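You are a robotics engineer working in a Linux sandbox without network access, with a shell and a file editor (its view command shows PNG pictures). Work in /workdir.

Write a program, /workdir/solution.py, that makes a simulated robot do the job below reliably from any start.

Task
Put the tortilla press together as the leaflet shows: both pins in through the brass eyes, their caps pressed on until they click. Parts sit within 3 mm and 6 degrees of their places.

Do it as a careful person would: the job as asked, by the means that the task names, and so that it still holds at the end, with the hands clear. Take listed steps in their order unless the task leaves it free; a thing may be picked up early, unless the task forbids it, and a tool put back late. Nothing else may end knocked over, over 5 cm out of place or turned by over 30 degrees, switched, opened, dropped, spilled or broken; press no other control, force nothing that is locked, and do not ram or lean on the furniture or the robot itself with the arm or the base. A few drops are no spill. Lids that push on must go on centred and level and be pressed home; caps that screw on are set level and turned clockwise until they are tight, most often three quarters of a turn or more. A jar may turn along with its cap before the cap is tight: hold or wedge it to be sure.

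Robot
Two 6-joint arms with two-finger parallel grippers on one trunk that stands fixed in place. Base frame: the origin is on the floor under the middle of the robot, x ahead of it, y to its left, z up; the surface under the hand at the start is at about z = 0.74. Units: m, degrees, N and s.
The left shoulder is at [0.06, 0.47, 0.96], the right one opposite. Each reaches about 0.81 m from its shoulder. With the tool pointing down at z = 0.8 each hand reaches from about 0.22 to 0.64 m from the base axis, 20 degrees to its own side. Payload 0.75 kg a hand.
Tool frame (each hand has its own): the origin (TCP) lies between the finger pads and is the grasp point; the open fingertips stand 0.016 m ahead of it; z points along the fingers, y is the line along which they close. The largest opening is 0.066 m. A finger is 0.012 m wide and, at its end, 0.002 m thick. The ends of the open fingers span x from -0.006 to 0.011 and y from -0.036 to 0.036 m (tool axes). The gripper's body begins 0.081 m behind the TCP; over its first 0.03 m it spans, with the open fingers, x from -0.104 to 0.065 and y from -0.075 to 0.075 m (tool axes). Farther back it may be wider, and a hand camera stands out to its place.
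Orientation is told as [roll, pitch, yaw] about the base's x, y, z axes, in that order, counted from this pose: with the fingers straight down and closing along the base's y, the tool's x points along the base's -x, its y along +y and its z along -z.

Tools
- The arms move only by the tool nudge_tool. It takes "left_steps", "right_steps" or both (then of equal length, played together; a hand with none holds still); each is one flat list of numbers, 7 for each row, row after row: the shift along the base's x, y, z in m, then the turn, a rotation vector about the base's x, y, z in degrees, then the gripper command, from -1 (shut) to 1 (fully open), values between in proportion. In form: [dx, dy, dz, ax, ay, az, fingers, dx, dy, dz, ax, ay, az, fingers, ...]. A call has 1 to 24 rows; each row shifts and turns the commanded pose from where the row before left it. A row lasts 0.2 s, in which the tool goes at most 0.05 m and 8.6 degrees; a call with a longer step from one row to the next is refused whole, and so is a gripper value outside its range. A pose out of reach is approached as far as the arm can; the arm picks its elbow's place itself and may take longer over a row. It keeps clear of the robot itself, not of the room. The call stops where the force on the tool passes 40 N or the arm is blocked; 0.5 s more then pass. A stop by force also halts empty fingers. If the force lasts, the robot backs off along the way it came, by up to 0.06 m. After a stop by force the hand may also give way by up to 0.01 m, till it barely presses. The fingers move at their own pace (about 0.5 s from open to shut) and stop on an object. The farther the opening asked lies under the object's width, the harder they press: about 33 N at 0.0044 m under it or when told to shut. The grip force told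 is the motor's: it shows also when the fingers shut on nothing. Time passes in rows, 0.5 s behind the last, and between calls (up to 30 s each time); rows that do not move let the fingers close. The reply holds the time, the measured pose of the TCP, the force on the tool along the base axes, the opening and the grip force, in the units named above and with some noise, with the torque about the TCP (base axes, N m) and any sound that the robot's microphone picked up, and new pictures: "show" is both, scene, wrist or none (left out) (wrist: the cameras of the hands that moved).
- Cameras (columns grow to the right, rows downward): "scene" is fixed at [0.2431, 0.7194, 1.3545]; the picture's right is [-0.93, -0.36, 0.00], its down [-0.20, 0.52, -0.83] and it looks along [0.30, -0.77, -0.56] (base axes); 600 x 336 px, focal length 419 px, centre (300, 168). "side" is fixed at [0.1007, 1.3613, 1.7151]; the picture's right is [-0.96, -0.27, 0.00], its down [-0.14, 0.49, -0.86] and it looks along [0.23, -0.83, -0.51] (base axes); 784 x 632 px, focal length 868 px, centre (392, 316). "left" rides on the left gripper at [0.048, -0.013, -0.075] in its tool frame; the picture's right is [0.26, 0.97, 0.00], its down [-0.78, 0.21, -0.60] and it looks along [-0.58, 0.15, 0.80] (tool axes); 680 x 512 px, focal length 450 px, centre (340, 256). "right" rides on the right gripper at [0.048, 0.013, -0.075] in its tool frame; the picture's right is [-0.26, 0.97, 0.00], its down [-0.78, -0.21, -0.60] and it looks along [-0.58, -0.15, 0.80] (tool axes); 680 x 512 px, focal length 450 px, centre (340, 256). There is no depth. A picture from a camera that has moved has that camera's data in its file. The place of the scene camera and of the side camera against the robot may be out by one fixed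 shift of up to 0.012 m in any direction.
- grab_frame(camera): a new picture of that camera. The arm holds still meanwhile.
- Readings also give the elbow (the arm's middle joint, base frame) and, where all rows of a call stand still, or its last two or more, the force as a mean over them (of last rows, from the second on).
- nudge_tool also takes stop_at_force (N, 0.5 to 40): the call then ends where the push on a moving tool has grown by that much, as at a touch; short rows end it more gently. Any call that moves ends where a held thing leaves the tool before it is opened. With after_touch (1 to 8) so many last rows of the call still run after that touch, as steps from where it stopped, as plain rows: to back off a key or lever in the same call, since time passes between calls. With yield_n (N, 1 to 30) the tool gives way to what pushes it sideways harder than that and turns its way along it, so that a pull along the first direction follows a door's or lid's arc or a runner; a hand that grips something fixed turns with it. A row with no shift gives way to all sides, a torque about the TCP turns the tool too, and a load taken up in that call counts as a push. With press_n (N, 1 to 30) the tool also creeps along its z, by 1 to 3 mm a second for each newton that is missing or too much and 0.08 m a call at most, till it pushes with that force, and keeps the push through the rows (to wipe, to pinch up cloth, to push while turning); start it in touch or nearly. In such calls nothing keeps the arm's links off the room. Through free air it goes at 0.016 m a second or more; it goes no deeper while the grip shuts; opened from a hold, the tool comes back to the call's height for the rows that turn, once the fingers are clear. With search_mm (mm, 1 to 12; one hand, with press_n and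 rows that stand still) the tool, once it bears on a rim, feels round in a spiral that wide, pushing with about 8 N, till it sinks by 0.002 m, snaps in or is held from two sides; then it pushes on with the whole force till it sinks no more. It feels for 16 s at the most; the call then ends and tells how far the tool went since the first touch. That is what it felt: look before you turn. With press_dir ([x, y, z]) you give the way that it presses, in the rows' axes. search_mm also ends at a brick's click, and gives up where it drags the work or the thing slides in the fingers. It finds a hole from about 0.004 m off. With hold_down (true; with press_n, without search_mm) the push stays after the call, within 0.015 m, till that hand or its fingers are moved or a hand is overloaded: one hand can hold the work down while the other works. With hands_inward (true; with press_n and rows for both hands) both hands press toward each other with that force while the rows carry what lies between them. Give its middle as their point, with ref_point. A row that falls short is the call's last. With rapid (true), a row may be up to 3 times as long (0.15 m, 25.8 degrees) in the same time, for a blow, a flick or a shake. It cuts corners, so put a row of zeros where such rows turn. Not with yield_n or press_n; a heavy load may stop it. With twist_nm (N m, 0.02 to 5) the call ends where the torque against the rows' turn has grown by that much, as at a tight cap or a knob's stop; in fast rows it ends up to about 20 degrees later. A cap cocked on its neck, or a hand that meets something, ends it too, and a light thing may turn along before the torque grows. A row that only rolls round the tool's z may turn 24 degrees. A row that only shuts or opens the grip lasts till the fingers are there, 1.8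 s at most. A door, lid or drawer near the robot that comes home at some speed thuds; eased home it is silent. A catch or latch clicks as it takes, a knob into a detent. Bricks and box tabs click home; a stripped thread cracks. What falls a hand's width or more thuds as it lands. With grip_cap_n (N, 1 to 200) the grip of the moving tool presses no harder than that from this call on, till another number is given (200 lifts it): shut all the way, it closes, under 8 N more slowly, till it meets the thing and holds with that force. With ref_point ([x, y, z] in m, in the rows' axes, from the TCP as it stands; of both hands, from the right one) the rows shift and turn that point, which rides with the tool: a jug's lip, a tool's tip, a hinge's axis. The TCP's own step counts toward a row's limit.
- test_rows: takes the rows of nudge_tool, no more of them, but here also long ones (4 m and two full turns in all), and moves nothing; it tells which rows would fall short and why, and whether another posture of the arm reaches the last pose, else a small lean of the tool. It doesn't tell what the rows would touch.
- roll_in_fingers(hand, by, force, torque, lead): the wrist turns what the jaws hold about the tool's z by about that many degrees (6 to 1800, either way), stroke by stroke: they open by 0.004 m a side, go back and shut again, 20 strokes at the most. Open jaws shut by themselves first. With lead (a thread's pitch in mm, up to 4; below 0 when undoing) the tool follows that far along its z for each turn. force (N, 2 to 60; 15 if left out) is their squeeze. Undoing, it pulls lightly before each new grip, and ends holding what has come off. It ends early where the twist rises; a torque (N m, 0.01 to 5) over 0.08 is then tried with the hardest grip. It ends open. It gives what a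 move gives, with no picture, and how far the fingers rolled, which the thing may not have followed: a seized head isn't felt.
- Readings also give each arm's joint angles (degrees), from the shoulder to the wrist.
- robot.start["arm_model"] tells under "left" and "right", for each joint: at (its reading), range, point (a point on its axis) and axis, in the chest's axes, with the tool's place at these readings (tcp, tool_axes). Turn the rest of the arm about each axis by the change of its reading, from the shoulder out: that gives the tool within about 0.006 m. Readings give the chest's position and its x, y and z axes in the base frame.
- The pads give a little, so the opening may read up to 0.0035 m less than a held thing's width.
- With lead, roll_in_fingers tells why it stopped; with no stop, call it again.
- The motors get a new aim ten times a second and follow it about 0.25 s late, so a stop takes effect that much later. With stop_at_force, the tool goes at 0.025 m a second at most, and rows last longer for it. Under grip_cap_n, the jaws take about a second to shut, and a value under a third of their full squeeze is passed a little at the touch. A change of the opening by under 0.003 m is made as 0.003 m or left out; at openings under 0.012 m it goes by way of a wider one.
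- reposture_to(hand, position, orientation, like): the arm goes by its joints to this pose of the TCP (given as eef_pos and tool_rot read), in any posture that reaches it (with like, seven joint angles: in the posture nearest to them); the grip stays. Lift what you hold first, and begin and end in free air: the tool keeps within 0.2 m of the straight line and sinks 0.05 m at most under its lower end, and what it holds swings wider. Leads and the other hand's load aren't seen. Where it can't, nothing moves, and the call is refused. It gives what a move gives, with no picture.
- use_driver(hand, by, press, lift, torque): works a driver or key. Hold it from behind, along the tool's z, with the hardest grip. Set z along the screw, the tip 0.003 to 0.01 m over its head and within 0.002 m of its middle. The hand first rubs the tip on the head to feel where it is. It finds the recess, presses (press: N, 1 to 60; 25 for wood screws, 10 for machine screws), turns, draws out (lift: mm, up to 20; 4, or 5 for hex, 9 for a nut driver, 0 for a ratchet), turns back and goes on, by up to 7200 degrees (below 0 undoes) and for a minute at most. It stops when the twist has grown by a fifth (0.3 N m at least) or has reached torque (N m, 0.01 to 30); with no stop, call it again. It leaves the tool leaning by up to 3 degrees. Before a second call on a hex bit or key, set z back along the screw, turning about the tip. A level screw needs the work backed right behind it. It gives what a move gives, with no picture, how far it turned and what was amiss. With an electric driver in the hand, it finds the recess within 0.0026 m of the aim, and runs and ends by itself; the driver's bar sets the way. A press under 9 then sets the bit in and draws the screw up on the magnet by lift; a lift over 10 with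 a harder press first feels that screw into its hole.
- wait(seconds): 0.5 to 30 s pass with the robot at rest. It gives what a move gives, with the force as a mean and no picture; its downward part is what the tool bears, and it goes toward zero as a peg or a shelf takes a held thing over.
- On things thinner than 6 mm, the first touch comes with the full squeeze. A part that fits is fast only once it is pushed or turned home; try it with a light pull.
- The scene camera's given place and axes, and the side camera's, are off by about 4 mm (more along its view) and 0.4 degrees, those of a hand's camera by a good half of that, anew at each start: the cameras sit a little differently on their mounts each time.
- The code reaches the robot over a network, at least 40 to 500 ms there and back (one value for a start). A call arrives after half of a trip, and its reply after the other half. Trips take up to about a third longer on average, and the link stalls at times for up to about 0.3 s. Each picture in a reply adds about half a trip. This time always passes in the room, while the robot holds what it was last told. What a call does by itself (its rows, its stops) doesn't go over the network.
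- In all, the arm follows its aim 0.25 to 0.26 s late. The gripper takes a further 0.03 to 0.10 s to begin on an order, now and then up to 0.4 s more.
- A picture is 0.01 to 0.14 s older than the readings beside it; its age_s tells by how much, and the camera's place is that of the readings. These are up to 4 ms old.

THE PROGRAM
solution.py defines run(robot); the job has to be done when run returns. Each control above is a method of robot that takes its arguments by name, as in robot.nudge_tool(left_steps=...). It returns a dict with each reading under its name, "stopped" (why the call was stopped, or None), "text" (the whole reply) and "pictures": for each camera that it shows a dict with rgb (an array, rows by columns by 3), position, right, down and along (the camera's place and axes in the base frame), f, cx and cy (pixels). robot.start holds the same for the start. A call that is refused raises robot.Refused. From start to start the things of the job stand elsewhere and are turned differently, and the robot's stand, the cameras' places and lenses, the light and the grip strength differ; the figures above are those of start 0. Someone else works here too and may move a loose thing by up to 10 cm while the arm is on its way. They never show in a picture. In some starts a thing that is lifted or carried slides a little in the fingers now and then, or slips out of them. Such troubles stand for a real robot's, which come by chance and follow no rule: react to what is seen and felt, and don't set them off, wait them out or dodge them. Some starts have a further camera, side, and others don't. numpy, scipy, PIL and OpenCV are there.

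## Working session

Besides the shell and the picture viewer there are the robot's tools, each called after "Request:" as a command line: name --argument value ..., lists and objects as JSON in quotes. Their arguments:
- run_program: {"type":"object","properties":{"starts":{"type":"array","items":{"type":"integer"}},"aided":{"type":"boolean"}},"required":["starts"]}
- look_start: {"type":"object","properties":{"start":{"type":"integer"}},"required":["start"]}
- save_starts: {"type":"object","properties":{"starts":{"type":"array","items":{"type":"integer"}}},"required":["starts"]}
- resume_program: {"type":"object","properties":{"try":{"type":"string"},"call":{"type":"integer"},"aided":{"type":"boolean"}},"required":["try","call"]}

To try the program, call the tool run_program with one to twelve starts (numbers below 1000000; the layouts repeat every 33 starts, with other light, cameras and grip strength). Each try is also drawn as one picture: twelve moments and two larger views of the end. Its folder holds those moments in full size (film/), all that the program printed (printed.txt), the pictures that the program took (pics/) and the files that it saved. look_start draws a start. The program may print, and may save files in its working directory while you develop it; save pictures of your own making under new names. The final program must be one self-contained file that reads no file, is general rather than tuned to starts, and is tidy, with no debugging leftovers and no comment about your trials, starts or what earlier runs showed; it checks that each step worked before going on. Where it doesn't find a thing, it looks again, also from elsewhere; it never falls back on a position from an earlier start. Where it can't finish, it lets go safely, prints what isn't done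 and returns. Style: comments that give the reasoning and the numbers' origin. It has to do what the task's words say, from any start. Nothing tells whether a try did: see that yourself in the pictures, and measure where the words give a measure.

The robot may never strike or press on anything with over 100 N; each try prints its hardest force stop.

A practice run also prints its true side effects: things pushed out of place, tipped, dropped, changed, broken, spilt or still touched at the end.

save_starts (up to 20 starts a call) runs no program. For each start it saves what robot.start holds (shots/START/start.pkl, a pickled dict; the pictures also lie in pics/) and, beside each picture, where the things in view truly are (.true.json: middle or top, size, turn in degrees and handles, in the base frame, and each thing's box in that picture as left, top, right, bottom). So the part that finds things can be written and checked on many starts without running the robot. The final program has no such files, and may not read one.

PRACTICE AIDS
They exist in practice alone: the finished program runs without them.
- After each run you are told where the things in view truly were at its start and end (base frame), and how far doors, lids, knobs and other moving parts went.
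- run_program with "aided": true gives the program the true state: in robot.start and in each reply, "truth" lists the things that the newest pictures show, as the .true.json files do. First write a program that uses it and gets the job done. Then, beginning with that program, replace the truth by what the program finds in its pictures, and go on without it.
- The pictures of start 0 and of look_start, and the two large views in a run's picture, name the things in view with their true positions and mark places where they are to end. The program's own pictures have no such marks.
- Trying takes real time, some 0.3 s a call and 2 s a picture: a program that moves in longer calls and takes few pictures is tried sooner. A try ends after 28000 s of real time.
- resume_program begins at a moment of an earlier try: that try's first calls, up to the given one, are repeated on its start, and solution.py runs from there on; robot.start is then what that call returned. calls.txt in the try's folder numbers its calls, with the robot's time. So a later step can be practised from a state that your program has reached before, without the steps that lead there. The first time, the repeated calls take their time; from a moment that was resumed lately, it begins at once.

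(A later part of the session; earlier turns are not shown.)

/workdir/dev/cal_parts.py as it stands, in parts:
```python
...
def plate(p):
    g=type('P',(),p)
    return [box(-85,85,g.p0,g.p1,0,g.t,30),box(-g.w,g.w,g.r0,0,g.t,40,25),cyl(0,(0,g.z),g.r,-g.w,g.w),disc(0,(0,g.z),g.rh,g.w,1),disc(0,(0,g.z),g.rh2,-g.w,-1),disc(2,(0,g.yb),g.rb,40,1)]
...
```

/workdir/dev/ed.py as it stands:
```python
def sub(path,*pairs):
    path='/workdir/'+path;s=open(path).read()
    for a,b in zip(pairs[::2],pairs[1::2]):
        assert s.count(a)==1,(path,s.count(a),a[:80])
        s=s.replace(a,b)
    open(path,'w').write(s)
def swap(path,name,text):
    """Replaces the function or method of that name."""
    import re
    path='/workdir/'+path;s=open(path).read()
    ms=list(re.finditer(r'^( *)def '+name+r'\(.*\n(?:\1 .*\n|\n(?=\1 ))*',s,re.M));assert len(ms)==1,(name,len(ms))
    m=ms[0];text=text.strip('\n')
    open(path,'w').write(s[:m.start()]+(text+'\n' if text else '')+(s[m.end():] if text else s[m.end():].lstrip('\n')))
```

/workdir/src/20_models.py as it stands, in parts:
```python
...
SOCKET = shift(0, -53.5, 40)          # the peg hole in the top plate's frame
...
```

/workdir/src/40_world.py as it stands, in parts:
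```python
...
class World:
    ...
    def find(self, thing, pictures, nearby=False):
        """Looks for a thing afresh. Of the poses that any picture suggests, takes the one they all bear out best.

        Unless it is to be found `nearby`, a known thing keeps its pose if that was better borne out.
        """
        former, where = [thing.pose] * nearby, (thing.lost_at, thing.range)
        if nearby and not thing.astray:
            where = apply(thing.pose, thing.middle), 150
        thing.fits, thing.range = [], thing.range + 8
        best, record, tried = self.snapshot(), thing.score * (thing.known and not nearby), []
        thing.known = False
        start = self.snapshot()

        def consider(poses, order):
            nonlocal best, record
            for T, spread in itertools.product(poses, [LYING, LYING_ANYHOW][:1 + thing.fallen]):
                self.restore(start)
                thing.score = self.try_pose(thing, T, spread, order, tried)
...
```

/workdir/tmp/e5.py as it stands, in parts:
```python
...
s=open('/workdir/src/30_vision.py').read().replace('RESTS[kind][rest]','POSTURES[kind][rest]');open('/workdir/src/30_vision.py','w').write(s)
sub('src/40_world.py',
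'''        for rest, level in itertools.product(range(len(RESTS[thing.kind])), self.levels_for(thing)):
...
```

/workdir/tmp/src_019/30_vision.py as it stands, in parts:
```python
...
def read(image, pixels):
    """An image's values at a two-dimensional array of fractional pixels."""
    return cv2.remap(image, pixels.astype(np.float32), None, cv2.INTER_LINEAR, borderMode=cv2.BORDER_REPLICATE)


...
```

```bash
cd /workdir && grep -a -E "FORCED|TRUE|TROUBLE|find " runs/019_start68/trace.txt | awk '$1>370 && $1<520' | sed 's/  */ /g' | cut -c1-130; echo;  grep -a -E "FORCED|TRUE|TROUBLE|find |plan" runs/019_start66/trace.txt | awk '$1>240 && $1<380' | sed 's/  */ /g'| cut -c1-130
```

```text
 376 FORCED DROP block 1.00 [478.8 4. 847.6] w 0.0
 376 TROUBLE forced drop of the block
 381 TRUE block [474. 10. 819.] yaw 94.0 tilt 0
 384 find block False [478.8 4. 847.6] -86 [0. 0. 1.] []
 386 find block False [478.8 4. 847.6] -86 [0. 0. 1.] []
 389 find block False [478.8 4. 847.6] -86 [0. 0. 1.] []
 391 find block False [478.7 4. 847.6] -86 [0. 0. 1.] []
 394 find block False [478.7 4. 847.7] -86 [0. 0. 1.] []
 396 find block False [478.7 4. 847.6] -86 [0. 0. 1.] []
 399 find block False [478.7 4. 847.6] -86 [0. 0. 1.] []
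 401 find block False [478.7 4. 847.5] -86 [0. 0. 1.] []
 403 find block False [478.7 4. 847.5] -86 [0. 0. 1.] []
 405 find block False [478.6 4. 847.5] -86 [0. 0. 1.] []
 409 find block False [478.6 4. 847.5] -86 [0. 0. 1.] []
 411 find block False [478.6 4. 847.5] -86 [0. 0. 1.] []
 413 find block False [478.6 4. 847.5] -86 [0. 0. 1.] []
 415 find block False [478.6 4. 847.5] -86 [0. 0. 1.] []
 417 find block False [478.6 3.9 847.5] -86 [0. 0. 1.] []
 419 find block False [478.7 3.9 847.5] -86 [0. 0. 1.] []
 419 TROUBLE the wear block is not to be seen
 424 find block False [478.7 3.9 847.5] -86 [0. 0. 1.] []
 426 find block False [478.7 4. 847.5] -86 [0. 0. 1.] []
 429 find block False [478.7 4. 847.5] -86 [0. 0. 1.] []
 431 find block False [478.7 4. 847.5] -86 [0. 0. 1.] []
 434 find block False [478.6 4. 847.5] -86 [0. 0. 1.] []
 436 find block False [478.6 4. 847.5] -86 [0. 0. 1.] []
 439 find block False [478.6 4. 847.5] -86 [0. 0. 1.] []
 441 find block False [478.6 4. 847.5] -86 [0. 0. 1.] []
 443 find block False [478.6 4. 847.5] -86 [0. 0. 1.] []
 445 find block False [478.6 4. 847.5] -86 [0. 0. 1.] []
 449 find block False [478.6 4. 847.5] -86 [0. 0. 1.] []
 451 find block False [478.6 4. 847.5] -86 [0. 0. 1.] []
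 453 find block False [478.6 4. 847.5] -86 [0. 0. 1.] []
 455 find block False [478.6 4. 847.5] -86 [0. 0. 1.] []
 457 find block False [478.6 4. 847.5] -86 [0. 0. 1.] []
 459 find block False [478.6 4. 847.5] -86 [0. 0. 1.] []
 459 TROUBLE the wear block is not to be seen
 464 find block False [478.6 4. 847.5] -86 [0. 0. 1.] []
 466 find block False [478.6 4. 847.5] -86 [0. 0. 1.] []
 469 find block False [478.6 4. 847.5] -86 [0. 0. 1.] []
 471 find block False [478.6 4. 847.5] -86 [0. 0. 1.] []
 474 find block False [478.6 4. 847.5] -86 [0. 0. 1.] []
 476 find block False [478.6 4. 847.5] -86 [0. 0. 1.] []
 479 find block False [478.6 4. 847.5] -86 [0. 0. 1.] []
 481 find block False [478.6 4. 847.5] -86 [0. 0. 1.] []
 483 find block False [478.6 4. 847.5] -86 [0. 0. 1.] []
 485 find block False [478.6 4. 847.5] -86 [0. 0. 1.] []
 489 find block False [478.6 4. 847.5] -86 [0. 0. 1.] []
 491 find block True [475.1 0.9 818.6] -86 [ 0. 0. -1.] [(85, 32)]
 495 find block True [478.7 4.1 829.6] -86 [-0. -0. -1.] [(59, 48), (84, 72)]
 504 TRUE block [472. 14. 853.] yaw 94.0 tilt 1
 507 TRUE block [427. -54. 851.] yaw -176.0 tilt 89
 517 TRUE block [429. -57. 813.] yaw -176.0 tilt 90
 519 find block True [434. -62.8 812.9] -176 [ 0. 1. -0.] [(73, 49), (73, 45)]

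 243 TRUE pivot pin [528. -80. 804.] yaw -2.0 tilt 90
 252 TRUE pivot pin [529. -55. 805.] yaw -3.0 tilt 90
 261 TRUE pivot pin [530. -31. 805.] yaw -2.0 tilt 90
 272 TRUE pivot pin [530. -13. 805.] yaw 1.0 tilt 90
 278 find cap True [335.3 123.7 762.1] -88 [-0. 0. 1.] [(92, 102)]
 278 plan 0.1 left z [ 0. -0.7 -0.7] x [-0. 0.7 -0.7] place None
 297 FORCED DROP cap 0.73 [503.8 76.5 899.6] w 0.0
 297 TROUBLE forced drop of the cap
 306 TRUE pin cap [331. 209. 762.] yaw 176.0 tilt 90
 306 TRUE pin cap [504. 69. 803.] yaw 172.0 tilt 90
 309 find cap False [503.8 76.9 899.5] -91 [0.1 0.3 0.9] []
 311 find cap False [503.9 76.9 899.5] -91 [0.1 0.3 0.9] []
 314 find cap True [506.1 74. 804. ] -91 [0. 0. 1.] [(87, 38)]
 320 find cap True [506.3 73.5 803.3] -91 [0. 0. 1.] [(88, 80), (70, 101)]
 320 plan 0.1 left z [-0. -0.7 -0.7] x [ 0. 0.7 -0.7] place None
 330 TRUE pin cap [503. 69. 848.] yaw -47.0 tilt 89
 330 TROUBLE the cap has slipped in the fingers
 332 TRUE pin cap [487. 41. 851.] yaw 87.0 tilt 95
 344 TRUE pin cap [487. 42. 803.] yaw 172.0 tilt 90
 356 find cap True [489. 43. 798.3] -92 [-0. 0. 1.] [(78, 82)]
 356 TROUBLE no hand can bring the cap to its place
 370 find cap True [489.2 44. 799.3] -92 [-0. 0. 1.] [(79, 81)]
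 370 plan 3.1 left z [-0. -0.7 -0.7] x [ 0. 0.7 -0.7] place None
```

```bash
cd /workdir && cat > tmp/e.py <<'E'
exec(open('/workdir/dev/ed.py').read())
sub('src/40_world.py',
'''        thing.fits, thing.range = [], thing.range + 8
''','''        if thing is self.block and thing.fallen and self.plate.known:
            former.append(self.plate.pose @ SOCKET)         # it may have dropped into its hole
        thing.fits, thing.range = [], thing.range + 8       # each search goes a little wider
''')
swap('src/40_world.py','doubt','')
E
grep -n "doubt(" src/* dev/trace.py; python3 tmp/e.py && sed -i 's/^SEED=.*/SEED=1;PROB=dict(plate=.7,pin=.8,cap=.5,block=.5,lever=1)/' dev/x_drop.py && python3 dev/build.py dev/trace.py dev/x_1.py dev/x_drop.py && grep -n "find" dev/trace.py
```

```text
src/40_world.py:87:    def doubt(self, other, point=(0, 0, 0)):
44:    log(' find',t.kind,r,apply(t.pose,t.middle),'%.0f'%yaw_of(t.pose),t.pose[2,:3],[(int(100*f.quality),int(f.size)) for f in t.fits])
71:_wrap(Job,'picture',_pic,True);_wrap(Job,'follow',_slid,True);_wrap(World,'observe',_observed,True);_wrap(World,'find',_found,True)
```

Request:
run_program --starts '[67,69,70,71,72,74,76,79]' --aided true

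```text
start 67: the program ran to its end; ended at 1585 s after 670 calls; force stops 0; side effects: none; picture: runs/020_start67/film.png
truly, at the start (base frame, m): press base middle [0.523, 0.011, 0.805], turned -91.0 degrees; top plate middle [0.551, 0.272, 0.772], turned 91.0 degrees; brass wear block middle [0.614, -0.315, 0.766], turned 175.0 degrees; walnut lever middle [0.441, -0.119, 0.765], turned -97.0 degrees; red-headed pivot pin middle [0.518, -0.252, 0.762], turned 171.0 degrees; red-headed pivot pin middle [0.443, -0.25, 0.762], turned 171.0 degrees; red pin cap middle [0.384, 0.284, 0.762], turned 173.0 degrees; red pin cap middle [0.382, 0.194, 0.762], turned 173.0 degrees; grey prep board middle [0.498, 0.012, 0.752], turned -91.0 degrees
truly, at the end (base frame, m): press base middle [0.41, 0.027, 0.804], turned -91.0 degrees; top plate middle [0.426, 0.026, 0.796], turned -91.0 degrees; brass wear block middle [0.461, 0.026, 0.818], turned -91.0 degrees; walnut lever middle [0.428, 0.026, 0.844], turned 89.0 degrees; red-headed pivot pin middle [0.513, 0.022, 0.804], turned 179.0 degrees; red-headed pivot pin middle [0.31, 0.025, 0.842], turned -180.0 degrees; red pin cap middle [0.311, 0.07, 0.842], turned -175.0 degrees; red pin cap middle [0.514, 0.067, 0.804], turned -1.0 degrees; red tape gun middle [0.574, 0.519, 0.769], turned 10.0 degrees
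truly, parts that move: brown carton right wall turns from 90 (shut) to 0 (open) degrees: 2 at the start, 2 to 2 on the way, 2 at the end; brown carton back wall turns from 90 (shut) to 0 (open) degrees: 178 at the start, 178 to 178 on the way, 178 at the end; brown carton back top flap turns from 90 (shut) to 0 (open) degrees: 0 at the start, 0 to 0 on the way, 0 at the end; brown carton right bottom flap turns from 90 (shut) to 0 (open) degrees: -0 at the start, -0 to -0 on the way, -0 at the end; brown carton back bottom flap turns from 90 (shut) to 0 (open) degrees: 0 at the start, 0 to 0 on the way, 0 at the end
Trouble: forced drop of the plate.
Trouble: forced drop of the pin.
Trouble: forced drop of the cap.
Trouble: forced drop of the block.
Trouble: forced drop of the lever.
The press is assembled.

start 69: the program ran to its end; ended at 1653 s after 798 calls; force stops 0; side effects: none; picture: runs/020_start69/film.png
truly, at the start (base frame, m): press base middle [0.498, -0.014, 0.805], turned 29.0 degrees; top plate middle [0.521, 0.238, 0.772], turned -91.0 degrees; brass wear block middle [0.542, -0.213, 0.766], turned -123.0 degrees; walnut lever middle [0.326, -0.232, 0.765], turned 179.0 degrees; red-headed pivot pin middle [0.492, -0.249, 0.762], turned 171.0 degrees; red-headed pivot pin middle [0.417, -0.248, 0.762], turned 171.0 degrees; red pin cap middle [0.357, 0.286, 0.762], turned 174.0 degrees; red pin cap middle [0.355, 0.196, 0.762], turned 174.0 degrees; grey prep board middle [0.472, 0.014, 0.752], turned -91.0 degrees
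truly, at the end (base frame, m): press base middle [0.429, -0.008, 0.805], turned -90.0 degrees; top plate middle [0.445, -0.009, 0.797], turned -90.0 degrees; brass wear block middle [0.48, -0.008, 0.819], turned 89.0 degrees; walnut lever middle [0.448, -0.008, 0.846], turned -90.0 degrees; red-headed pivot pin middle [0.329, -0.011, 0.845], turned 180.0 degrees; red-headed pivot pin middle [0.533, -0.012, 0.804], turned -179.0 degrees; red pin cap middle [0.329, 0.034, 0.846], turned 0.0 degrees; red pin cap middle [0.533, 0.033, 0.804], turned -178.0 degrees; red tape gun middle [0.524, 0.519, 0.769], turned 10.0 degrees; brown carton right bottom flap middle [0.365, 0.69, 0.744], turned to -0.0 degrees (shut 90.0, open 0.0); brown carton back bottom flap middle [0.361, 0.725, 0.751], turned to 0.0 degrees (shut 90.0, open 0.0); brown carton right wall middle [0.45, 0.69, 0.744], turned to 2.0 degrees (shut 90.0, open 0.0)
truly, parts that move: brown carton right bottom flap turns from 90 (shut) to 0 (open) degrees: -0 at the start, -0 to -0 on the way, -0 at the end; brown carton back bottom flap turns from 90 (shut) to 0 (open) degrees: 0 at the start, 0 to 0 on the way, 0 at the end; brown carton right wall turns from 90 (shut) to 0 (open) degrees: 2 at the start, 2 to 2 on the way, 2 at the end; brown carton right top flap turns from 90 (shut) to 0 (open) degrees: -0 at the start, -0 to -0 on the way, -0 at the end; brown carton back top flap turns from 90 (shut) to 0 (open) degrees: 0 at the start, 0 to 0 on the way, 0 at the end; brown carton back wall turns from 90 (shut) to 0 (open) degrees: 178 at the start, 178 to 178 on the way, 178 at the end
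Trouble: forced drop of the pin.
Trouble: forced drop of the block.
Trouble: forced drop of the lever.
Trouble: the lever lies badly in the fingers.
Trouble: the lever lies badly in the fingers.
The press is assembled.

start 70: the program ran to its end; ended at 1358 s after 521 calls; force stops 0; side effects: none; picture: runs/020_start70/film.png
truly, at the start (base frame, m): press base middle [0.508, -0.022, 0.805], turned -1.0 degrees; top plate middle [0.49, 0.273, 0.772], turned -89.0 degrees; brass wear block middle [0.57, -0.274, 0.766], turned -103.0 degrees; walnut lever middle [0.292, -0.137, 0.765], turned -180.0 degrees; red-headed pivot pin middle [0.478, -0.215, 0.762], turned 173.0 degrees; red-headed pivot pin middle [0.403, -0.217, 0.762], turned 173.0 degrees; red pin cap middle [0.324, 0.315, 0.762], turned 176.0 degrees; red pin cap middle [0.325, 0.225, 0.762], turned 176.0 degrees; grey prep board middle [0.449, 0.047, 0.752], turned -89.0 degrees
truly, at the end (base frame, m): press base middle [0.422, 0.021, 0.805], turned -88.0 degrees; top plate middle [0.437, 0.022, 0.797], turned -88.0 degrees; walnut lever middle [0.438, 0.003, 0.847], turned -88.0 degrees; red-headed pivot pin middle [0.525, 0.022, 0.805], turned 2.0 degrees; red-headed pivot pin middle [0.408, -0.216, 0.762], turned 173.0 degrees; red pin cap middle [0.325, 0.315, 0.762], turned 176.0 degrees; red pin cap middle [0.524, 0.067, 0.805], turned 0.0 degrees; red tape gun middle [0.524, 0.569, 0.769], turned 10.0 degrees
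Trouble: forced drop of the plate.
Trouble: forced drop of the pin.
Trouble: the block is not where it was.
Trouble: forced drop of the lever.
Trouble: the lever is not where it was.
Trouble: the lever has moved.
Trouble: the lever has moved.
Not done: lever, lever pin, lever cap.

start 71: the program ran to its end; ended at 620 s after 188 calls; force stops 0; side effects: none; picture: runs/020_start71/film.png
truly, at the start (base frame, m): press base middle [0.48, 0.115, 0.805], turned -90.0 degrees; top plate middle [0.469, 0.396, 0.772], turned -176.0 degrees; brass wear block middle [0.619, -0.177, 0.766], turned -50.0 degrees; walnut lever middle [0.419, -0.049, 0.765], turned -80.0 degrees; red-headed pivot pin middle [0.48, -0.148, 0.762], turned 172.0 degrees; red-headed pivot pin middle [0.405, -0.148, 0.762], turned 172.0 degrees; red pin cap middle [0.335, 0.385, 0.762], turned 175.0 degrees; red pin cap middle [0.335, 0.295, 0.762], turned 175.0 degrees; grey prep board middle [0.455, 0.115, 0.752], turned -90.0 degrees
truly, at the end (base frame, m): press base middle [0.429, 0.028, 0.805], turned -87.0 degrees; top plate middle [0.529, 0.372, 0.772], turned -124.0 degrees; brass wear block middle [0.619, -0.177, 0.766], turned -50.0 degrees; walnut lever middle [0.318, -0.17, 0.765], turned 30.0 degrees; red-headed pivot pin middle [0.48, -0.148, 0.762], turned 172.0 degrees; red-headed pivot pin middle [0.405, -0.148, 0.762], turned 172.0 degrees; red pin cap middle [0.335, 0.385, 0.762], turned 175.0 degrees; red pin cap middle [0.335, 0.295, 0.762], turned 175.0 degrees; red tape gun middle [0.524, 0.619, 0.769], turned 10.0 degrees
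truly, parts that move: brown carton right wall turns from 90 (shut) to 0 (open) degrees: 2 at the start, 2 to 2 on the way, 2 at the end; brown carton right top flap turns from 90 (shut) to 0 (open) degrees: -0 at the start, -0 to -0 on the way, -0 at the end; brown carton back wall turns from 90 (shut) to 0 (open) degrees: 178 at the start, 178 to 178 on the way, 178 at the end; brown carton back top flap turns from 90 (shut) to 0 (open) degrees: 0 at the start, 0 to 0 on the way, 0 at the end
Trouble: the lever has moved.
Trouble: stopped in row 7 (left hand): the held thing left the tool; the commanded pose is now the measured one.
Trouble: stopped in row 8 (left hand): the held thing left the tool; the commanded pose is now the measured one.
Trouble: forced drop of the plate.
Not done: top plate, hinge pin, hinge cap, wear block, lever, lever pin, lever cap.

start 72: the program ran to its end; ended at 2616 s after 1035 calls; force stops 0; side effects: press cap1 on the floor; press lever was dropped, not set down; press plate was dropped, not set down; picture: runs/020_start72/film.png
truly, at the start (base frame, m): press base middle [0.439, 0.05, 0.805], turned 90.0 degrees; top plate middle [0.49, 0.29, 0.772], turned -89.0 degrees; brass wear block middle [0.536, -0.124, 0.764], turned 122.0 degrees; walnut lever middle [0.458, -0.086, 0.765], turned -89.0 degrees; red-headed pivot pin middle [0.482, -0.198, 0.762], turned 173.0 degrees; red-headed pivot pin middle [0.407, -0.2, 0.762], turned 173.0 degrees; red pin cap middle [0.323, 0.331, 0.762], turned 176.0 degrees; red pin cap middle [0.326, 0.241, 0.762], turned 176.0 degrees; grey prep board middle [0.45, 0.064, 0.752], turned -89.0 degrees
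truly, at the end (base frame, m): press base middle [0.427, 0.036, 0.805], turned 102.0 degrees; top plate middle [0.414, 0.032, 0.797], turned 102.0 degrees; brass wear block middle [0.38, 0.024, 0.819], turned 104.0 degrees; walnut lever middle [0.41, 0.026, 0.846], turned -75.0 degrees; red-headed pivot pin middle [0.524, 0.062, 0.846], turned -168.0 degrees; red-headed pivot pin middle [0.326, 0.018, 0.805], turned 12.0 degrees; red tape gun middle [0.524, 0.569, 0.769], turned 10.0 degrees
truly, parts that move: brown carton right bottom flap turns from 90 (shut) to 0 (open) degrees: -0 at the start, -0 to -0 on the way, -0 at the end; brown carton right wall turns from 90 (shut) to 0 (open) degrees: 2 at the start, 2 to 2 on the way, 2 at the end; brown carton back bottom flap turns from 90 (shut) to 0 (open) degrees: 0 at the start, 0 to 0 on the way, 0 at the end; brown carton back wall turns from 90 (shut) to 0 (open) degrees: 178 at the start, 178 to 178 on the way, 178 at the end
Trouble: forced drop of the plate.
Trouble: forced drop of the cap.
Trouble: the block is not in the fingers.
Trouble: the block is not in the fingers.
Trouble: forced drop of the block.
Trouble: forced drop of the lever.
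Trouble: stopped in row 12 (left hand): the held thing left the tool; the commanded pose is now the measured one.
Trouble: no hand can bring the cap to its place.
Trouble: no hand can bring the cap to its place.
Trouble: no hand can bring the cap to its place.
Not done: lever cap.

start 74: the program ran to its end; ended at 1077 s after 363 calls; force stops 0; side effects: none; picture: runs/020_start74/film.png
truly, at the start (base frame, m): press base middle [0.477, 0.036, 0.805], turned -87.0 degrees; top plate middle [0.547, 0.236, 0.772], turned 93.0 degrees; brass wear block middle [0.684, -0.271, 0.754], turned 35.0 degrees; walnut lever middle [0.508, -0.133, 0.765], turned -90.0 degrees; red-headed pivot pin middle [0.529, -0.246, 0.762], turned 172.0 degrees; red-headed pivot pin middle [0.454, -0.246, 0.762], turned 172.0 degrees; red pin cap middle [0.383, 0.287, 0.762], turned 175.0 degrees; red pin cap middle [0.383, 0.197, 0.762], turned 175.0 degrees; grey prep board middle [0.504, 0.017, 0.752], turned -90.0 degrees
truly, at the end (base frame, m): press base middle [0.423, 0.005, 0.804], turned -89.0 degrees; top plate middle [0.438, 0.006, 0.796], turned -88.0 degrees; brass wear block middle [0.684, -0.271, 0.754], turned 35.0 degrees; walnut lever middle [0.508, -0.133, 0.765], turned -90.0 degrees; red-headed pivot pin middle [0.513, -0.235, 0.76], turned 172.0 degrees; red-headed pivot pin middle [0.526, 0.004, 0.805], turned -178.0 degrees; red pin cap middle [0.383, 0.287, 0.762], turned 175.0 degrees; red pin cap middle [0.563, 0.07, 0.762], turned -4.0 degrees; red tape gun middle [0.574, 0.519, 0.769], turned 10.0 degrees
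truly, parts that move: brown carton back wall turns from 90 (shut) to 0 (open) degrees: 178 at the start, 178 to 178 on the way, 178 at the end; brown carton back top flap turns from 90 (shut) to 0 (open) degrees: 0 at the start, 0 to 0 on the way, 0 at the end; brown carton back bottom flap turns from 90 (shut) to 0 (open) degrees: 0 at the start, 0 to 0 on the way, 0 at the end; brown carton right wall turns from 90 (shut) to 0 (open) degrees: 2 at the start, 2 to 2 on the way, 2 at the end; brown carton right bottom flap turns from 90 (shut) to 0 (open) degrees: -0 at the start, -0 to -0 on the way, -0 at the end
Trouble: forced drop of the plate.
Trouble: stopped in row 14 (left hand): the held thing left the tool; the commanded pose is now the measured one.
Trouble: forced drop of the pin.
Trouble: forced drop of the cap.
Trouble: no hand can bring the cap to its place.
Trouble: no hand can bring the cap to its place.
Trouble: no hand can bring the cap to its place.
Not done: hinge cap, wear block, lever, lever pin, lever cap.

start 76: the program ran to its end; ended at 1500 s after 746 calls; force stops 0; side effects: none; picture: runs/020_start76/film.png
truly, at the start (base frame, m): press base middle [0.48, -0.085, 0.805], turned -90.0 degrees; top plate middle [0.523, 0.148, 0.772], turned -108.0 degrees; brass wear block middle [0.582, -0.418, 0.766], turned 31.0 degrees; walnut lever middle [0.4, -0.253, 0.765], turned -82.0 degrees; red-headed pivot pin middle [0.48, -0.348, 0.762], turned 172.0 degrees; red-headed pivot pin middle [0.405, -0.348, 0.762], turned 172.0 degrees; red pin cap middle [0.335, 0.185, 0.762], turned 175.0 degrees; red pin cap middle [0.335, 0.095, 0.762], turned 175.0 degrees; grey prep board middle [0.455, -0.085,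 0.752], turned -90.0 degrees
truly, at the end (base frame, m): press base middle [0.431, -0.005, 0.805], turned -93.0 degrees; top plate middle [0.446, -0.006, 0.797], turned -92.0 degrees; brass wear block middle [0.482, -0.007, 0.819], turned 87.0 degrees; walnut lever middle [0.45, -0.005, 0.846], turned -93.0 degrees; red-headed pivot pin middle [0.331, -0.004, 0.846], turned 177.0 degrees; red-headed pivot pin middle [0.534, -0.014, 0.804], turned 178.0 degrees; red pin cap middle [0.334, 0.042, 0.846], turned -6.0 degrees; red pin cap middle [0.536, 0.032, 0.804], turned -3.0 degrees; brown carton right bottom flap middle [0.365, 0.59, 0.744], turned to -0.0 degrees (shut 90.0, open 0.0); brown carton back bottom flap middle [0.361, 0.625, 0.751], turned to 0.0 degrees (shut 90.0, open 0.0); brown carton right wall middle [0.45, 0.59, 0.744], turned to 2.0 degrees (shut 90.0, open 0.0); red tape gun middle [0.524, 0.419, 0.769], turned 10.0 degrees; brown carton back wall middle [0.45, 0.625, 0.751], turned to 178.0 degrees (shut 90.0, open 0.0)
truly, parts that move: brown carton right bottom flap turns from 90 (shut) to 0 (open) degrees: -0 at the start, -0 to -0 on the way, -0 at the end; brown carton back bottom flap turns from 90 (shut) to 0 (open) degrees: 0 at the start, 0 to 0 on the way, 0 at the end; brown carton back wall turns from 90 (shut) to 0 (open) degrees: 178 at the start, 178 to 178 on the way, 178 at the end; brown carton right wall turns from 90 (shut) to 0 (open) degrees: 2 at the start, 2 to 2 on the way, 2 at the end; brown carton back top flap turns from 90 (shut) to 0 (open) degrees: 0 at the start, 0 to 0 on the way, 0 at the end
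Trouble: forced drop of the pin.
Trouble: forced drop of the cap.
Trouble: forced drop of the lever.
The press is assembled.

start 79: the program ran to its end; ended at 1766 s after 741 calls; force stops 0; side effects: none; picture: runs/020_start79/film.png
truly, at the start (base frame, m): press base middle [0.489, -0.09, 0.805], turned -79.0 degrees; top plate middle [0.55, 0.14, 0.772], turned -90.0 degrees; brass wear block middle [0.7, -0.179, 0.76], turned -78.0 degrees; walnut lever middle [0.509, -0.235, 0.765], turned -90.0 degrees; red-headed pivot pin middle [0.53, -0.348, 0.762], turned 172.0 degrees; red-headed pivot pin middle [0.455, -0.348, 0.762], turned 172.0 degrees; red pin cap middle [0.385, 0.185, 0.762], turned 175.0 degrees; red pin cap middle [0.385, 0.095, 0.762], turned 175.0 degrees; grey prep board middle [0.505, -0.085, 0.752], turned -90.0 degrees
truly, at the end (base frame, m): press base middle [0.42, -0.012, 0.804], turned -95.0 degrees; top plate middle [0.435, -0.012, 0.796], turned -95.0 degrees; brass wear block middle [0.47, -0.015, 0.818], turned -95.0 degrees; walnut lever middle [0.438, -0.014, 0.844], turned -95.0 degrees; red-headed pivot pin middle [0.522, -0.024, 0.805], turned 175.0 degrees; red-headed pivot pin middle [0.32, -0.007, 0.842], turned -6.0 degrees; red pin cap middle [0.324, 0.038, 0.842], turned -155.0 degrees; red pin cap middle [0.526, 0.021, 0.805], turned -5.0 degrees; red tape gun middle [0.574, 0.419, 0.769], turned 10.0 degrees
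truly, parts that move: brown carton right wall turns from 90 (shut) to 0 (open) degrees: 2 at the start, 2 to 2 on the way, 2 at the end; brown carton back wall turns from 90 (shut) to 0 (open) degrees: 178 at the start, 178 to 178 on the way, 178 at the end; brown carton right top flap turns from 90 (shut) to 0 (open) degrees: -0 at the start, -0 to -0 on the way, -0 at the end; brown carton back top flap turns from 90 (shut) to 0 (open) degrees: 0 at the start, 0 to 0 on the way, 0 at the end; brown carton right bottom flap turns from 90 (shut) to 0 (open) degrees: -0 at the start, -0 to -0 on the way, -0 at the end; brown carton back bottom flap turns from 90 (shut) to 0 (open) degrees: 0 at the start, 0 to 0 on the way, 0 at the end
Trouble: forced drop of the plate.
Trouble: forced drop of the pin.
Trouble: forced drop of the cap.
Trouble: forced drop of the lever.
Trouble: the lever is not home.
The press is assembled.
```

```bash
cd /workdir; f(){ grep -a -E "FORCED|TRUE|TROUBLE|find |plan|slip|TEXT|$4" runs/020_start$1/trace.txt | awk -v a=$2 -v b=$3 '$1>=a && $1<=b' | sed 's/  */ /g; s/\. / /g; s/\[ /[/g' | cut -c1-${W:-150}; echo; }; f 71 60 190 zzz; f 70 440 521 "lev:" | sed 's/ | .*//'
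```

```text
 116 plan 0.1 left z [0 -0.3 -1 ] x [-0.1 1 -0.3] place None
 124 TEXT nudge_tool ['stopped in row 7 (left hand): the held thing left the tool; the commanded pose is now the measured one']
 125 TROUBLE stopped in row 7 (left hand): the held thing left the tool; the commanded pose is now the measured one
 131 find plate True [472.4 390.5 771.9] -177 [-0 -0 1.] [(80, 98), (87, 185)]
 133 find plate True [472.4 390.5 771.9] -177 [-0 -0 1.] []
 135 find plate True [472.4 390.6 771.9] -177 [-0 -0 1.] []
 138 find plate True [472.3 391.4 772.1] -177 [0 -0 1.] []
 140 find plate True [472.2 391.4 772.1] -177 [0 -0 1.] []
 144 find plate True [472.2 391.4 772 ] -177 [-0 -0 1.] [(59, 356), (74, 314)]
 144 plan 0.1 left z [0 -0.3 -1 ] x [-0 1 -0.3] place None
 151 TEXT nudge_tool ['stopped in row 8 (left hand): the held thing left the tool; the commanded pose is now the measured one']
 152 TROUBLE stopped in row 8 (left hand): the held thing left the tool; the commanded pose is now the measured one
 158 find plate True [469.4 393.2 771.6] -178 [0 0 1.] [(84, 108), (87, 185)]
 160 find plate True [469.4 393.1 771.6] -178 [0 0 1.] []
 162 find plate True [469.4 393.2 771.6] -178 [0 0 1.] []
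 165 find plate True [469.5 392.7 771.4] -178 [0 0 1.] []
 167 find plate True [469.3 392.4 771.4] -178 [0 0 1.] []
 171 find plate True [469.2 391.9 771.7] -178 [-0 -0 1.] [(58, 355), (74, 320)]
 171 plan 0.1 left z [0 -0.3 -1 ] x [-0 1 -0.3] place None
 181 seen [181] bas:l85/89 pla:l80/258 slip [0.8 -0 -1.7 0.5 0 -0.4]
 183 TEXT nudge_tool ['heard: thud']
 184 FORCED DROP plate 0.40 [516.6 348 1100.4] w 0.0
 184 TROUBLE forced drop of the plate

 444 find lever True [329.2 -197.7 764.6] -148 [-0 0 1.] [(84, 176)]
 444 plan 1.0 right z [0.3 -0.4 -0.9] x [0.5 -0.7 0.5] place None
 448 seen [448] bas:r76/14 lev:r80/225 
 450 seen [450] lev:r77/222 
 456 seen [456] lev:r79/192 slip [0.4 -0.2 0.2 0.9 -2 0.5]
 459 FORCED DROP lever 0.89 [436.4 17.1 952.7] w 0.0
 459 TROUBLE forced drop of the lever
 465 TRUE lever [437 4 847.] yaw -87.0 tilt 51
 466 find lever True [438.3 -71.4 784 ] 91 [0.5 0.3 0.8] [(70, 23), (0, 0)]
 468 seen [468] bas:r48/152 pla:r52/114 boa:r73/161 lev:r46/39 lea:r55/34 blo:r31/24 pin:r3/38 pin:r74/73 cap:r71/35
 468 find lever True [425.5 -54.5 784 ] 81 [0.5 0.3 0.8] []
 470 seen [470] bas:r86/84 pla:r81/7 boa:r79/156 lev:r9/120 lea:r53/20 pin:r67/20 pin:r62/69
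 470 find lever False [425.5 -54.6 784 ] 81 [0.5 0.3 0.8] []
 473 find lever False [425.7 -54.6 784 ] 81 [0.5 0.3 0.8] []
 475 find lever True [496.1 117.3 807 ] 92 [0 0 1.] [(55, 52)]
 479 find lever False [496 117.3 807 ] 92 [0 0 1.] []
 479 TROUBLE the lever is not where it was
 483 find lever True [424.4 -59.3 764 ] -8 [-1 0 0.] [(53, 8), (25, 3)]
 485 find lever True [409.2 8.4 787 ] -100 [0 0 1.] [(89, 13)]
 487 find lever True [409.2 8.4 787 ] -100 [0 0 1.] []
 490 seen [490] bas:l56/152 pla:l79/75 boa:l81/167 lev:l64/19 lea:l72/57 blo:l58/35 pin:l0/30 cap:l67/42
 490 find lever True [421.1 8.2 787 ] -94 [0 -0 1.] []
 492 find lever True [421.1 8.2 787 ] -94 [0 -0 1.] []
 496 find lever True [422.5 -12.1 807.1] -95 [0 0 1.] [(52, 86), (28, 122)]
 496 plan 4.8 right z [0.5 -0 -0.9] x [-0.9 0.1 -0.5] place None
 499 seen [499] bas:r51/65 pla:r57/92 lev:r25/102
 499 TROUBLE the lever has moved
 501 TRUE lever [438 4 847.] yaw -88.0 tilt 49
 502 seen [501, 502] bas:s72/108,s89/60 pla:s52/28 boa:s81/167,s85/190 lev:s69/7,s40/29 lea:s71/166,s68/250
 502 find lever True [497.5 -60.3 769 ] 91 [0.5 0.3 0.8] [(66, 15), (0, 0)]
 504 seen [504] bas:r49/153 pla:r51/115 boa:r74/164 lev:r2/54 lea:r60/47 blo:r31/23 pin:r2/31 pin:r75/71 cap:r70/35
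 504 find lever True [399.8 10.3 787 ] -101 [0 -0 1.] [(85, 14)]
 506 find lever True [399.8 10.3 787 ] -101 [0 -0 1.] []
 509 find lever True [450.7 -35.6 787 ] 88 [0 0 1.] [(77, 48)]
 511 find lever True [450.7 -35.7 787 ] 88 [0 0 1.] []
 515 find lever True [403.7 -27.5 817.3] -91 [0.3 -0.1 0.9] [(56, 90), (66, 156)]
 515 plan 0.1 left z [0.2 -0.3 -0.9] x [1 0 0.2] place None
 519 seen [519] bas:l53/48 pla:l60/104 lev:l12/139
 519 TROUBLE the lever has moved
```

```bash
cd /workdir && W=200 dev/tr 020_start71 114 126 all | cut -c1-200; grep -a -E "^ *(12[1-5]|14[89]|15[0-2]) " runs/020_start71/calls.txt | cut -c1-220; dev/mo 020_70 3 .7 496 515 519; cp tmp/m1.png tmp/m2.png; dev/mo 020_71 3 .7 118 120 181
```

```text
 114 seen [114] bas:l83/352 boa:l75/117 
 114 fill top plate
 114 fit_bar top plate plate
 114 fetch plate top plate
 114 inspect plate
 114 watch plate
 116 seen [116] pla:l68/321 boa:l79/71 
 116 plan 0.1 left z [0 -0.3 -1.] x [-0.1 1 -0.3] place None
 116 pick
 116 seize left plate [0 -96 36.]
 119 seen [119] bas:l88/135 pla:l81/286 
 120 l [471.7 404.3 810.9] err [-0.3 -0.4 -0 0.2 0.1 -0.2] F [0.4 -0.1 0.8] w47.8 
 121 seen [121] bas:l86/115 pla:l81/307 
 122 l [472.4 399 786.8] err [0.1 -1.1 -0.5 0.1 0 -0.3] F [0.5 0.4 1.1] w47.8 
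 123 width 23.5 F [0.8 0.6 2.6] grip 33.3
 124 TEXT nudge_tool ['stopped in row 7 (left hand): the held thing left the tool; the commanded pose is now the measured one']
 124 recommand left
 125 TROUBLE stopped in row 7 (left hand): the held thing left the tool; the commanded pose is now the measured one
 125 assemble
 125 free_hand left
 125 let_go left
121 302.1 s grab_frame
122 304.8 s nudge_tool
123 306.7 s nudge_tool
124 308.6 s nudge_tool
125 309.4 s reposture_to
148 449.1 s grab_frame
149 451.7 s nudge_tool
150 453.6 s nudge_tool
151 455.6 s nudge_tool
152 456.5 s reposture_to[ WARN:0@0.010] global loadsave.cpp:275 findDecoder imread_('/workdir/runs/020_start71/o118.jpg'): can't open/read file: check file path/integrity
[ WARN:0@0.010] global loadsave.cpp:275 findDecoder imread_('/workdir/runs/020_start71/o120.jpg'): can't open/read file: check file path/integrity
Traceback (most recent call last):
  File "/workdir/dev/mo", line 6, in <module>
    mont([cv2.imread(f'/workdir/runs/{run}/o{int(n):03d}.jpg') for n in ns],'/workdir/tmp/m1.png',int(sys.argv[2]),float(sys.argv[3]),ns)
    ~~~~^^^^^^^^^^^^^^^^^^^^^^^^^^^^^^^^^^^^^^^^^^^^^^^^^^^^^^^^^^^^^^^^^^^^^^^^^^^^^^^^^^^^^^^^^^^^^^^^^^^^^^^^^^^^^^^^^^^^^^^^^^^^^^^^^
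  File "/workdir/mont.py", line 4, in mont
    ims=[cv2.resize(i,None,fx=scale,fy=scale,interpolation=cv2.INTER_AREA if scale<1 else cv2.INTER_CUBIC) for i in ims]
         ~~~~~~~~~~^^^^^^^^^^^^^^^^^^^^^^^^^^^^^^^^^^^^^^^^^^^^^^^^^^^^^^^^^^^^^^^^^^^^^^^^^^^^^^^^^^^^^^^
cv2.error: OpenCV(4.12.0) /io/opencv/modules/imgproc/src/resize.cpp:4208: error: (-215:Assertion failed) !ssize.empty() in function 'resize'
```

View /workdir/tmp/m2.png

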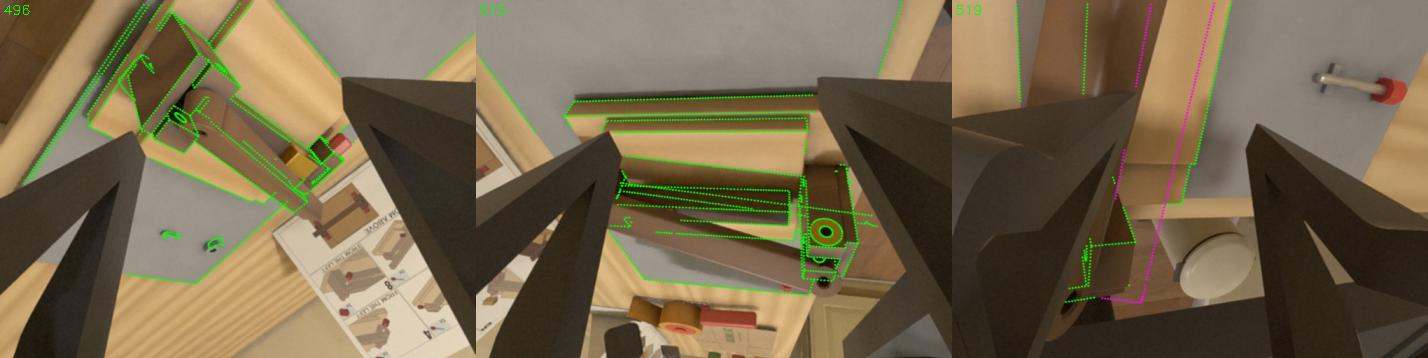

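```bash
cd /workdir && cat > dev/f <<'E'
#!/bin/bash
grep -a -E "FORCED|TRUE|TROUBLE|find |plan|slip|TEXT|${4:-zzz}" /workdir/runs/${1/_/_start}/trace.txt | awk -v a=$2 -v b=$3 '$1>=a && $1<=b' | sed 's/  */ /g; s/\. / /g; s/\[ /[/g' | cut -c1-${W:-150}; echo
E
chmod +x dev/f; for s in 72 69 79; do grep -a TROUBLE runs/020_start$s/trace.txt | sed 's/  */ /g' | cut -c1-60 | tr '\n' ';'; echo; done
```

```text
 97 TROUBLE forced drop of the plate; 308 TROUBLE forced drop of the cap; 432 TROUBLE the block is not in the fingers; 467 TROUBLE the block is not in the fingers; 528 TROUBLE forced drop of the block; 609 TROUBLE forced drop of the lever; 792 TROUBLE stopped in row 12 (left hand): the held thing l; 945 TROUBLE no hand can bring the cap to its place; 990 TROUBLE no hand can bring the cap to its place;1034 TROUBLE no hand can bring the cap to its place;
 171 TROUBLE forced drop of the pin; 325 TROUBLE forced drop of the block; 407 TROUBLE forced drop of the lever; 473 TROUBLE the lever lies badly in the fingers; 517 TROUBLE the lever lies badly in the fingers;
 110 TROUBLE forced drop of the plate; 209 TROUBLE forced drop of the pin; 312 TROUBLE forced drop of the cap; 483 TROUBLE forced drop of the lever; 555 TROUBLE the lever is not home;
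```

```bash
cd /workdir && dev/f 020_72 418 433 "width|seize|blo:" | sed 's/ | .*//'; dev/f 020_72 780 800 "present|put_down"; W=175 dev/f 020_69 407 560 "present|put_down" | grep -v "find lever.*\[\]" | sed 's/ | top.*| lever/ | lever/;s/ | top.*slip/ slip/' | head -64
```

```text
 418 width 43.1 F [-1 1.3 0.3] grip 0.0
 423 find block True [538.8 -133.6 763.9] -11 [-1 -0.1 -0 ] [(72, 67), (81, 14)]
 423 plan 2.2 right z [0.8 0.1 -0.6] x [-0.6 -0.1 -0.8] place (array([464.6, -35.1, 813.2]), 3)
 424 seize right block [-11 -6 8.]
 427 seen [427] bas:r69/36 pla:r61/16 blo:r48/32
 430 seen [430] bas:r68/36 blo:r49/42 
 432 width 24.4 F [-1.8 -1.4 1.5] grip 26.0
 432 TROUBLE the block is not in the fingers

 783 TRUE lever [412 20 863.] yaw -83.0 tilt 172
 783 seen [783] bas:r42/42 pla:r16/106 cap:r77/126 | top plate [0 -0.9 -0.1] 0.1 | hinge cap [-6.9 -3.9 30.4] 1.8 slip [0.7 0.2 -0.3 0.3 -0.9 -1.2]
 785 seen [785] bas:l22/123 pla:l18/79 pin:l65/120 | top plate [0 -0.9 -0.1] 0.2 | lever pin [1.2 -0.3 0.2] 0.1 slip [0.7 0.2 -0.3 0.3 -0.9 -1.2]
 787 TRUE lever [413 20 865.] yaw -84.0 tilt 171
 787 seen [787] bas:l19/161 pla:l18/102 pin:l65/156 | top plate [0 -0.9 -0.1] 0.2 | lever pin [0.9 -0.5 -0.1] 0.1 slip [0.7 0.2 -0.3 0.3 -0.9 -1.2]
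 790 present right lever cap
 791 TEXT nudge_tool ['stopped in row 12 (left hand): the held thing left the tool; the commanded pose is now the measured one']
 792 TROUBLE stopped in row 12 (left hand): the held thing left the tool; the commanded pose is now the measured one

 407 FORCED DROP lever 0.83 [437.5 -40.4 965.3] w 0.0
 407 TROUBLE forced drop of the lever
 413 TRUE lever [453 -55 819.] yaw 180.0 tilt 85
 414 find lever True [450.6 -58.7 819 ] 178 [-1 -0.2 0.1] [(85, 33), (83, 41)]
 416 find lever True [450.5 -58.5 816.8] -179 [-1 -0.2 0.1] [(82, 133)]
 427 find lever True [450.3 -59 818.3] -178 [-1 -0.2 0.1] [(78, 129), (77, 175)]
 427 plan 3.3 left z [0.5 -0.3 -0.8] x [-0.8 0.3 -0.5] place (array([473.5, 229.7, 764.3]), 170)
 439 TRUE lever [453 -55 863.] yaw 179.0 tilt 85
 439 seen [439] bas:l83/44 pla:l84/31 lev:l78/117 | lever [-1.4 17.5 40.5] 92.4 slip [2.3 0.5 0.5 -1.7 -0.3 1.5]
 439 put_down left [370 172 764.]
 441 TRUE lever [478 233 810.] yaw -79.0 tilt 88
 441 seen [441] lev:l85/121 slip [0.8 0.5 1.6 -1.8 -0 1.7]
 453 TRUE lever [478 232 764.] yaw 12.0 tilt 90
 453 find lever True [474.7 227.9 762.6] 119 [-0 -0 1.] [(82, 112)]
 455 find lever True [474.9 229.3 766 ] 119 [0 0 1.] [(79, 167), (54, 178)]
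 455 plan 0.2 left z [-0.3 -0.2 -0.9] x [-0.8 -0.4 0.4] place None
 468 TRUE lever [478 232 811.] yaw 135.0 tilt 90
 468 seen [468] lev:l80/209 slip [1.7 -0.9 -1.6 -1.6 -0.3 -0.7]
 468 present left lever
 472 TRUE lever [445 -10 885.] yaw 85.0 tilt 87
 473 seen [472, 473] bas:l82/32,r73/184 pla:l90/76,r58/58 lev:r66/76,l81/166 slip [-2.8 4.5 -0.5 43.1 -137.7 -107.3]
 473 present left lever
 473 TROUBLE the lever lies badly in the fingers
 473 put_down left [576 243 764.]
 475 TRUE lever [476 192 805.] yaw 125.0 tilt 80
 475 seen [475] lev:l89/189 slip [-2.9 4.6 -0.2 41.7 -137.1 -107.4]
 489 TRUE lever [475 192 764.] yaw -15.0 tilt 90
 501 find lever True [475.2 191.1 765.5] 118 [0 0 1.] [(77, 202)]
 501 plan 0.3 left z [-0.3 -0.2 -0.9] x [-0.8 -0.4 0.4] place None
 512 TRUE lever [473 193 809.] yaw -180.0 tilt 90
 512 seen [512] lev:l87/208 slip [-1.1 -0.3 1.6 1.9 -0.3 0.5]
 512 present left lever
 516 TRUE lever [448 -8 890.] yaw -93.0 tilt 88
 517 seen [516, 517] bas:l88/72,r75/263 pla:l79/128,r72/130 lev:l90/157,r76/115 | lever [-0.5 0.7 44.8] 89.6 slip [1.3 -3.4 0.1 85 -0.2 35 ]
 517 present left lever
 517 TROUBLE the lever lies badly in the fingers
 517 put_down left [368 106 764.]
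 519 TRUE lever [475 168 806.] yaw -74.0 tilt 88
 519 seen [519] bas:l87/53 pla:l72/9 lev:l86/187 slip [0.2 -2.9 2.7 84.1 0.1 34.2]
 532 TRUE lever [477 168 764.] yaw 13.0 tilt 90
 544 find lever True [470.6 163.5 765.4] -61 [0 0 1.] [(76, 205)]
 546 find lever True [475 162.7 765.3] 151 [-1 -0 -0.] [(85, 162), (68, 170)]
 546 plan 1.3 left z [-0 0 -1.] x [0.9 0.5 -0 ] place None
 558 TRUE lever [478 167 812.] yaw -90.0 tilt 90
 558 seen [558] bas:l90/68 pla:l82/40 lev:l83/206 slip [-0.4 0.3 0.8 -0.5 -0.2 0.2]
 558 present left lever
```

```bash
cd /workdir && W=400 dev/f 020_79 515 600 "present|put_down|lev:" | grep -v "find lever.*\[\]" | sed 's/ | top.*| lever/ | lever/;s/ | top.*slip/ slip/;s/ | top.*//' | head -34; ls runs/020_start72/o4[23]*.jpg
```

```text
 515 TRUE lever [436 -15 890.] yaw -93.0 tilt 2
 516 seen [515, 516] bas:r70/50,l69/248 pla:r87/136,l81/94 lev:r88/136,l77/94 | lever [0.1 -0.3 44.1] 0.8 slip [-0.7 -0.2 -1.2 0.2 0.5 0.2]
 524 TRUE lever [437 -16 874.] yaw -94.0 tilt 1
 525 seen [524, 525] bas:r82/32,l75/237 pla:r90/90,l80/90 lev:r88/169,l72/64 | lever [0.1 0.6 29.8] 0.2 slip [-0.4 -0 -1.8 0.2 0.4 0.3]
 531 TRUE lever [437 -16 864.] yaw -94.0 tilt 1
 532 seen [531, 532] bas:r87/43,l76/240 pla:r89/94,l82/69 lev:r88/178,l56/32 | lever [0.3 0.1 20.3] 0.3 slip [-0.5 0.1 -2.2 0.6 0.3 0.5]
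 544 TRUE lever [437 -15 844.] yaw -94.0 tilt 1
 545 seen [544, 545] bas:r90/26,l77/237 pla:r86/99,l82/69 lev:r90/182,l71/14 | lever [-1 -0.1 1 ] 0.5 slip [-0.6 0.1 -2.7 0.9 0 0.8]
 553 seen [552, 553] bas:r82/171,l78/249 pla:r82/86,l82/83 lev:r84/151,l81/35 | lever [-0.3 4.2 -0.6] 2.2
 555 seen [555] bas:r72/174 pla:r74/134 boa:r87/92 lev:r81/118 | lever [-0.4 3.9 -0.3] 0.3
 555 TROUBLE the lever is not home
 559 seen [558, 559] bas:s78/46,s80/145 pla:s84/36,s89/63 boa:s84/99,s83/278 lev:s84/43,s85/56 lea:s75/150,s67/199 | lever [-0.3 3.7 -0.2] 0.1
 561 seen [561] bas:r72/123 pla:r52/35 boa:r78/188 lev:r50/13 lea:r69/149 pin:r81/38 | lever [-0.3 3.2 -0.2] 0.1 | hinge pin [0 -0.4 0.4] 0.4
 566 seen [566] bas:l78/102 pla:l88/64 boa:l80/150 lev:l88/101 lea:l77/48 pin:l83/29 cap:l76/37 cap:l62/30 | lever [-0.3 2.8 -0.1] 0.2 | hinge pin [0.1 -0.6 0.7] 0.5 | hinge cap [0.1 -0.8 -0.2] 1.5
 568 seen [568] bas:l84/173 pla:l85/86 boa:l74/124 lev:l82/80 lea:l93/48 blo:l66/8 cap:l76/33 cap:l78/26 | lever [-0.3 2.8 -0.1] 0.3 | wear block [-0.3 0.6 -0.8] 2.0 | hinge cap [0.1 -0.7 -0.3] 1.4
 570 seen [570] bas:l80/211 pla:l81/135 boa:l81/101 lev:l85/141 | lever [-0.5 2.3 0.2] 0.4
 572 seen [572] bas:l79/211 pla:l81/137 boa:l80/98 lev:l86/143 | lever [-0.7 1.9 0.4] 0.5
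 572 plan 0.0 right z [0.3 -0 -1 ] x [1 -0.1 0.3] place None
 576 seen [576] bas:r80/157 pla:r86/82 lev:r84/152 | lever [-0.7 1.9 0.5] 0.5
 578 seen [578] bas:r83/101 pla:r89/162 lev:r87/192 | lever [-0.6 1.9 0.6] 0.6
 586 TRUE lever [436 -15 893.] yaw -94.0 tilt 1
 586 seen [586] bas:r71/74 pla:r88/131 lev:r87/143 | lever [1.5 2.9 55.1] 3.5 slip [-0.3 -0.1 -0.6 1.3 -2.9 -0.6]
 586 present right lever
 589 TRUE lever [432 -16 888.] yaw -94.0 tilt 4
 590 seen [589, 590] bas:r80/60,l74/271 pla:r90/82,l83/121 lev:r91/174,l80/90 | lever [0.4 -4.5 38.1] 3.0 slip [-2.2 0 -1.3 1.1 0.2 -0 ]
 599 seen [598, 599] bas:r72/40,l79/260 pla:r90/111,l84/120 lev:r91/181,l78/87 | lever [-1.3 0.8 30.3] 0.2 slip [-2.1 0.1 -1.4 1 0.2 0.1]

runs/020_start72/o421.jpg
runs/020_start72/o423.jpg
runs/020_start72/o427.jpg
runs/020_start72/o430.jpg
runs/020_start72/o437.jpg
runs/020_start72/o438.jpg
```

```bash
cd /workdir && W=130 dev/tr 020_start72 728 792 | grep -v -E "watch|inspect|keep|park" | sed 's/ | top.*//' | tail -42; dev/mo 020_72 3 .7 423 427 430 783 785 787
```

```text
 733 seen [733] bas:l85/121 pla:l79/71 pin:l63/157
 734 creep left [516 152 856.] 10.0 2.4
 739 seen [739] bas:l85/135 pla:l81/101 pin:l61/144
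 739 creep left [517 143 856.] 24.0 2.4 4.0
 747 seen [747] bas:l79/145 pla:l81/122 pin:l58/137
 747 creep left [519 118 856.] 24.0 2.4 4.0
 755 seen [755] bas:l72/161 pla:l73/158 pin:l77/131
 755 creep left [520 93 856.] 18.2 2.4 4.0
 765 seen [765] bas:l55/141 pla:l61/121 pin:l80/130
 765 let_go left base
 768 confirm lever pin pin
 769 seen [769] bas:l63/124 pla:l75/84 pin:l80/113
 769 fill lever cap
 769 fit_cap lever cap cap
 771 seen [771] bas:r72/283 pla:r52/106 boa:r78/91
 773 seen [773] bas:r74/197 pla:r81/117 boa:r80/180
 773 find cap True [323.3 -21.8 804.8] 93 [-0 -0 1.] [(49, 88), (82, 50)]
 773 plan 0.3 right z [-0 0.8 -0.6] x [0.1 -0.6 -0.8] place None
 773 pick
 777 seen [777] bas:r53/86 pla:r71/127 cap:r69/113
 779 seen [779] bas:r46/109 pla:r56/118 cap:r67/134
 783 TRUE lever [412 20 863.] yaw -83.0 tilt 172
 783 seen [783] bas:r42/42 pla:r16/106 cap:r77/126
 783 retake pin
 785 seen [785] bas:l22/123 pla:l18/79 pin:l65/120
 787 TRUE lever [413 20 865.] yaw -84.0 tilt 171
 787 seen [787] bas:l19/161 pla:l18/102 pin:l65/156
 789 creep left [523 77 858.] 3.0 0.0
 790 present right lever cap
 791 TEXT nudge_tool ['stopped in row 12 (left hand): the held thing left the tool; the commanded pose is now the measured one']
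 791 recommand right
 792 TROUBLE stopped in row 12 (left hand): the held thing left the tool; the commanded pose is now the measured one
 792 assemble
 792 free_hand right
 792 let_go right
```

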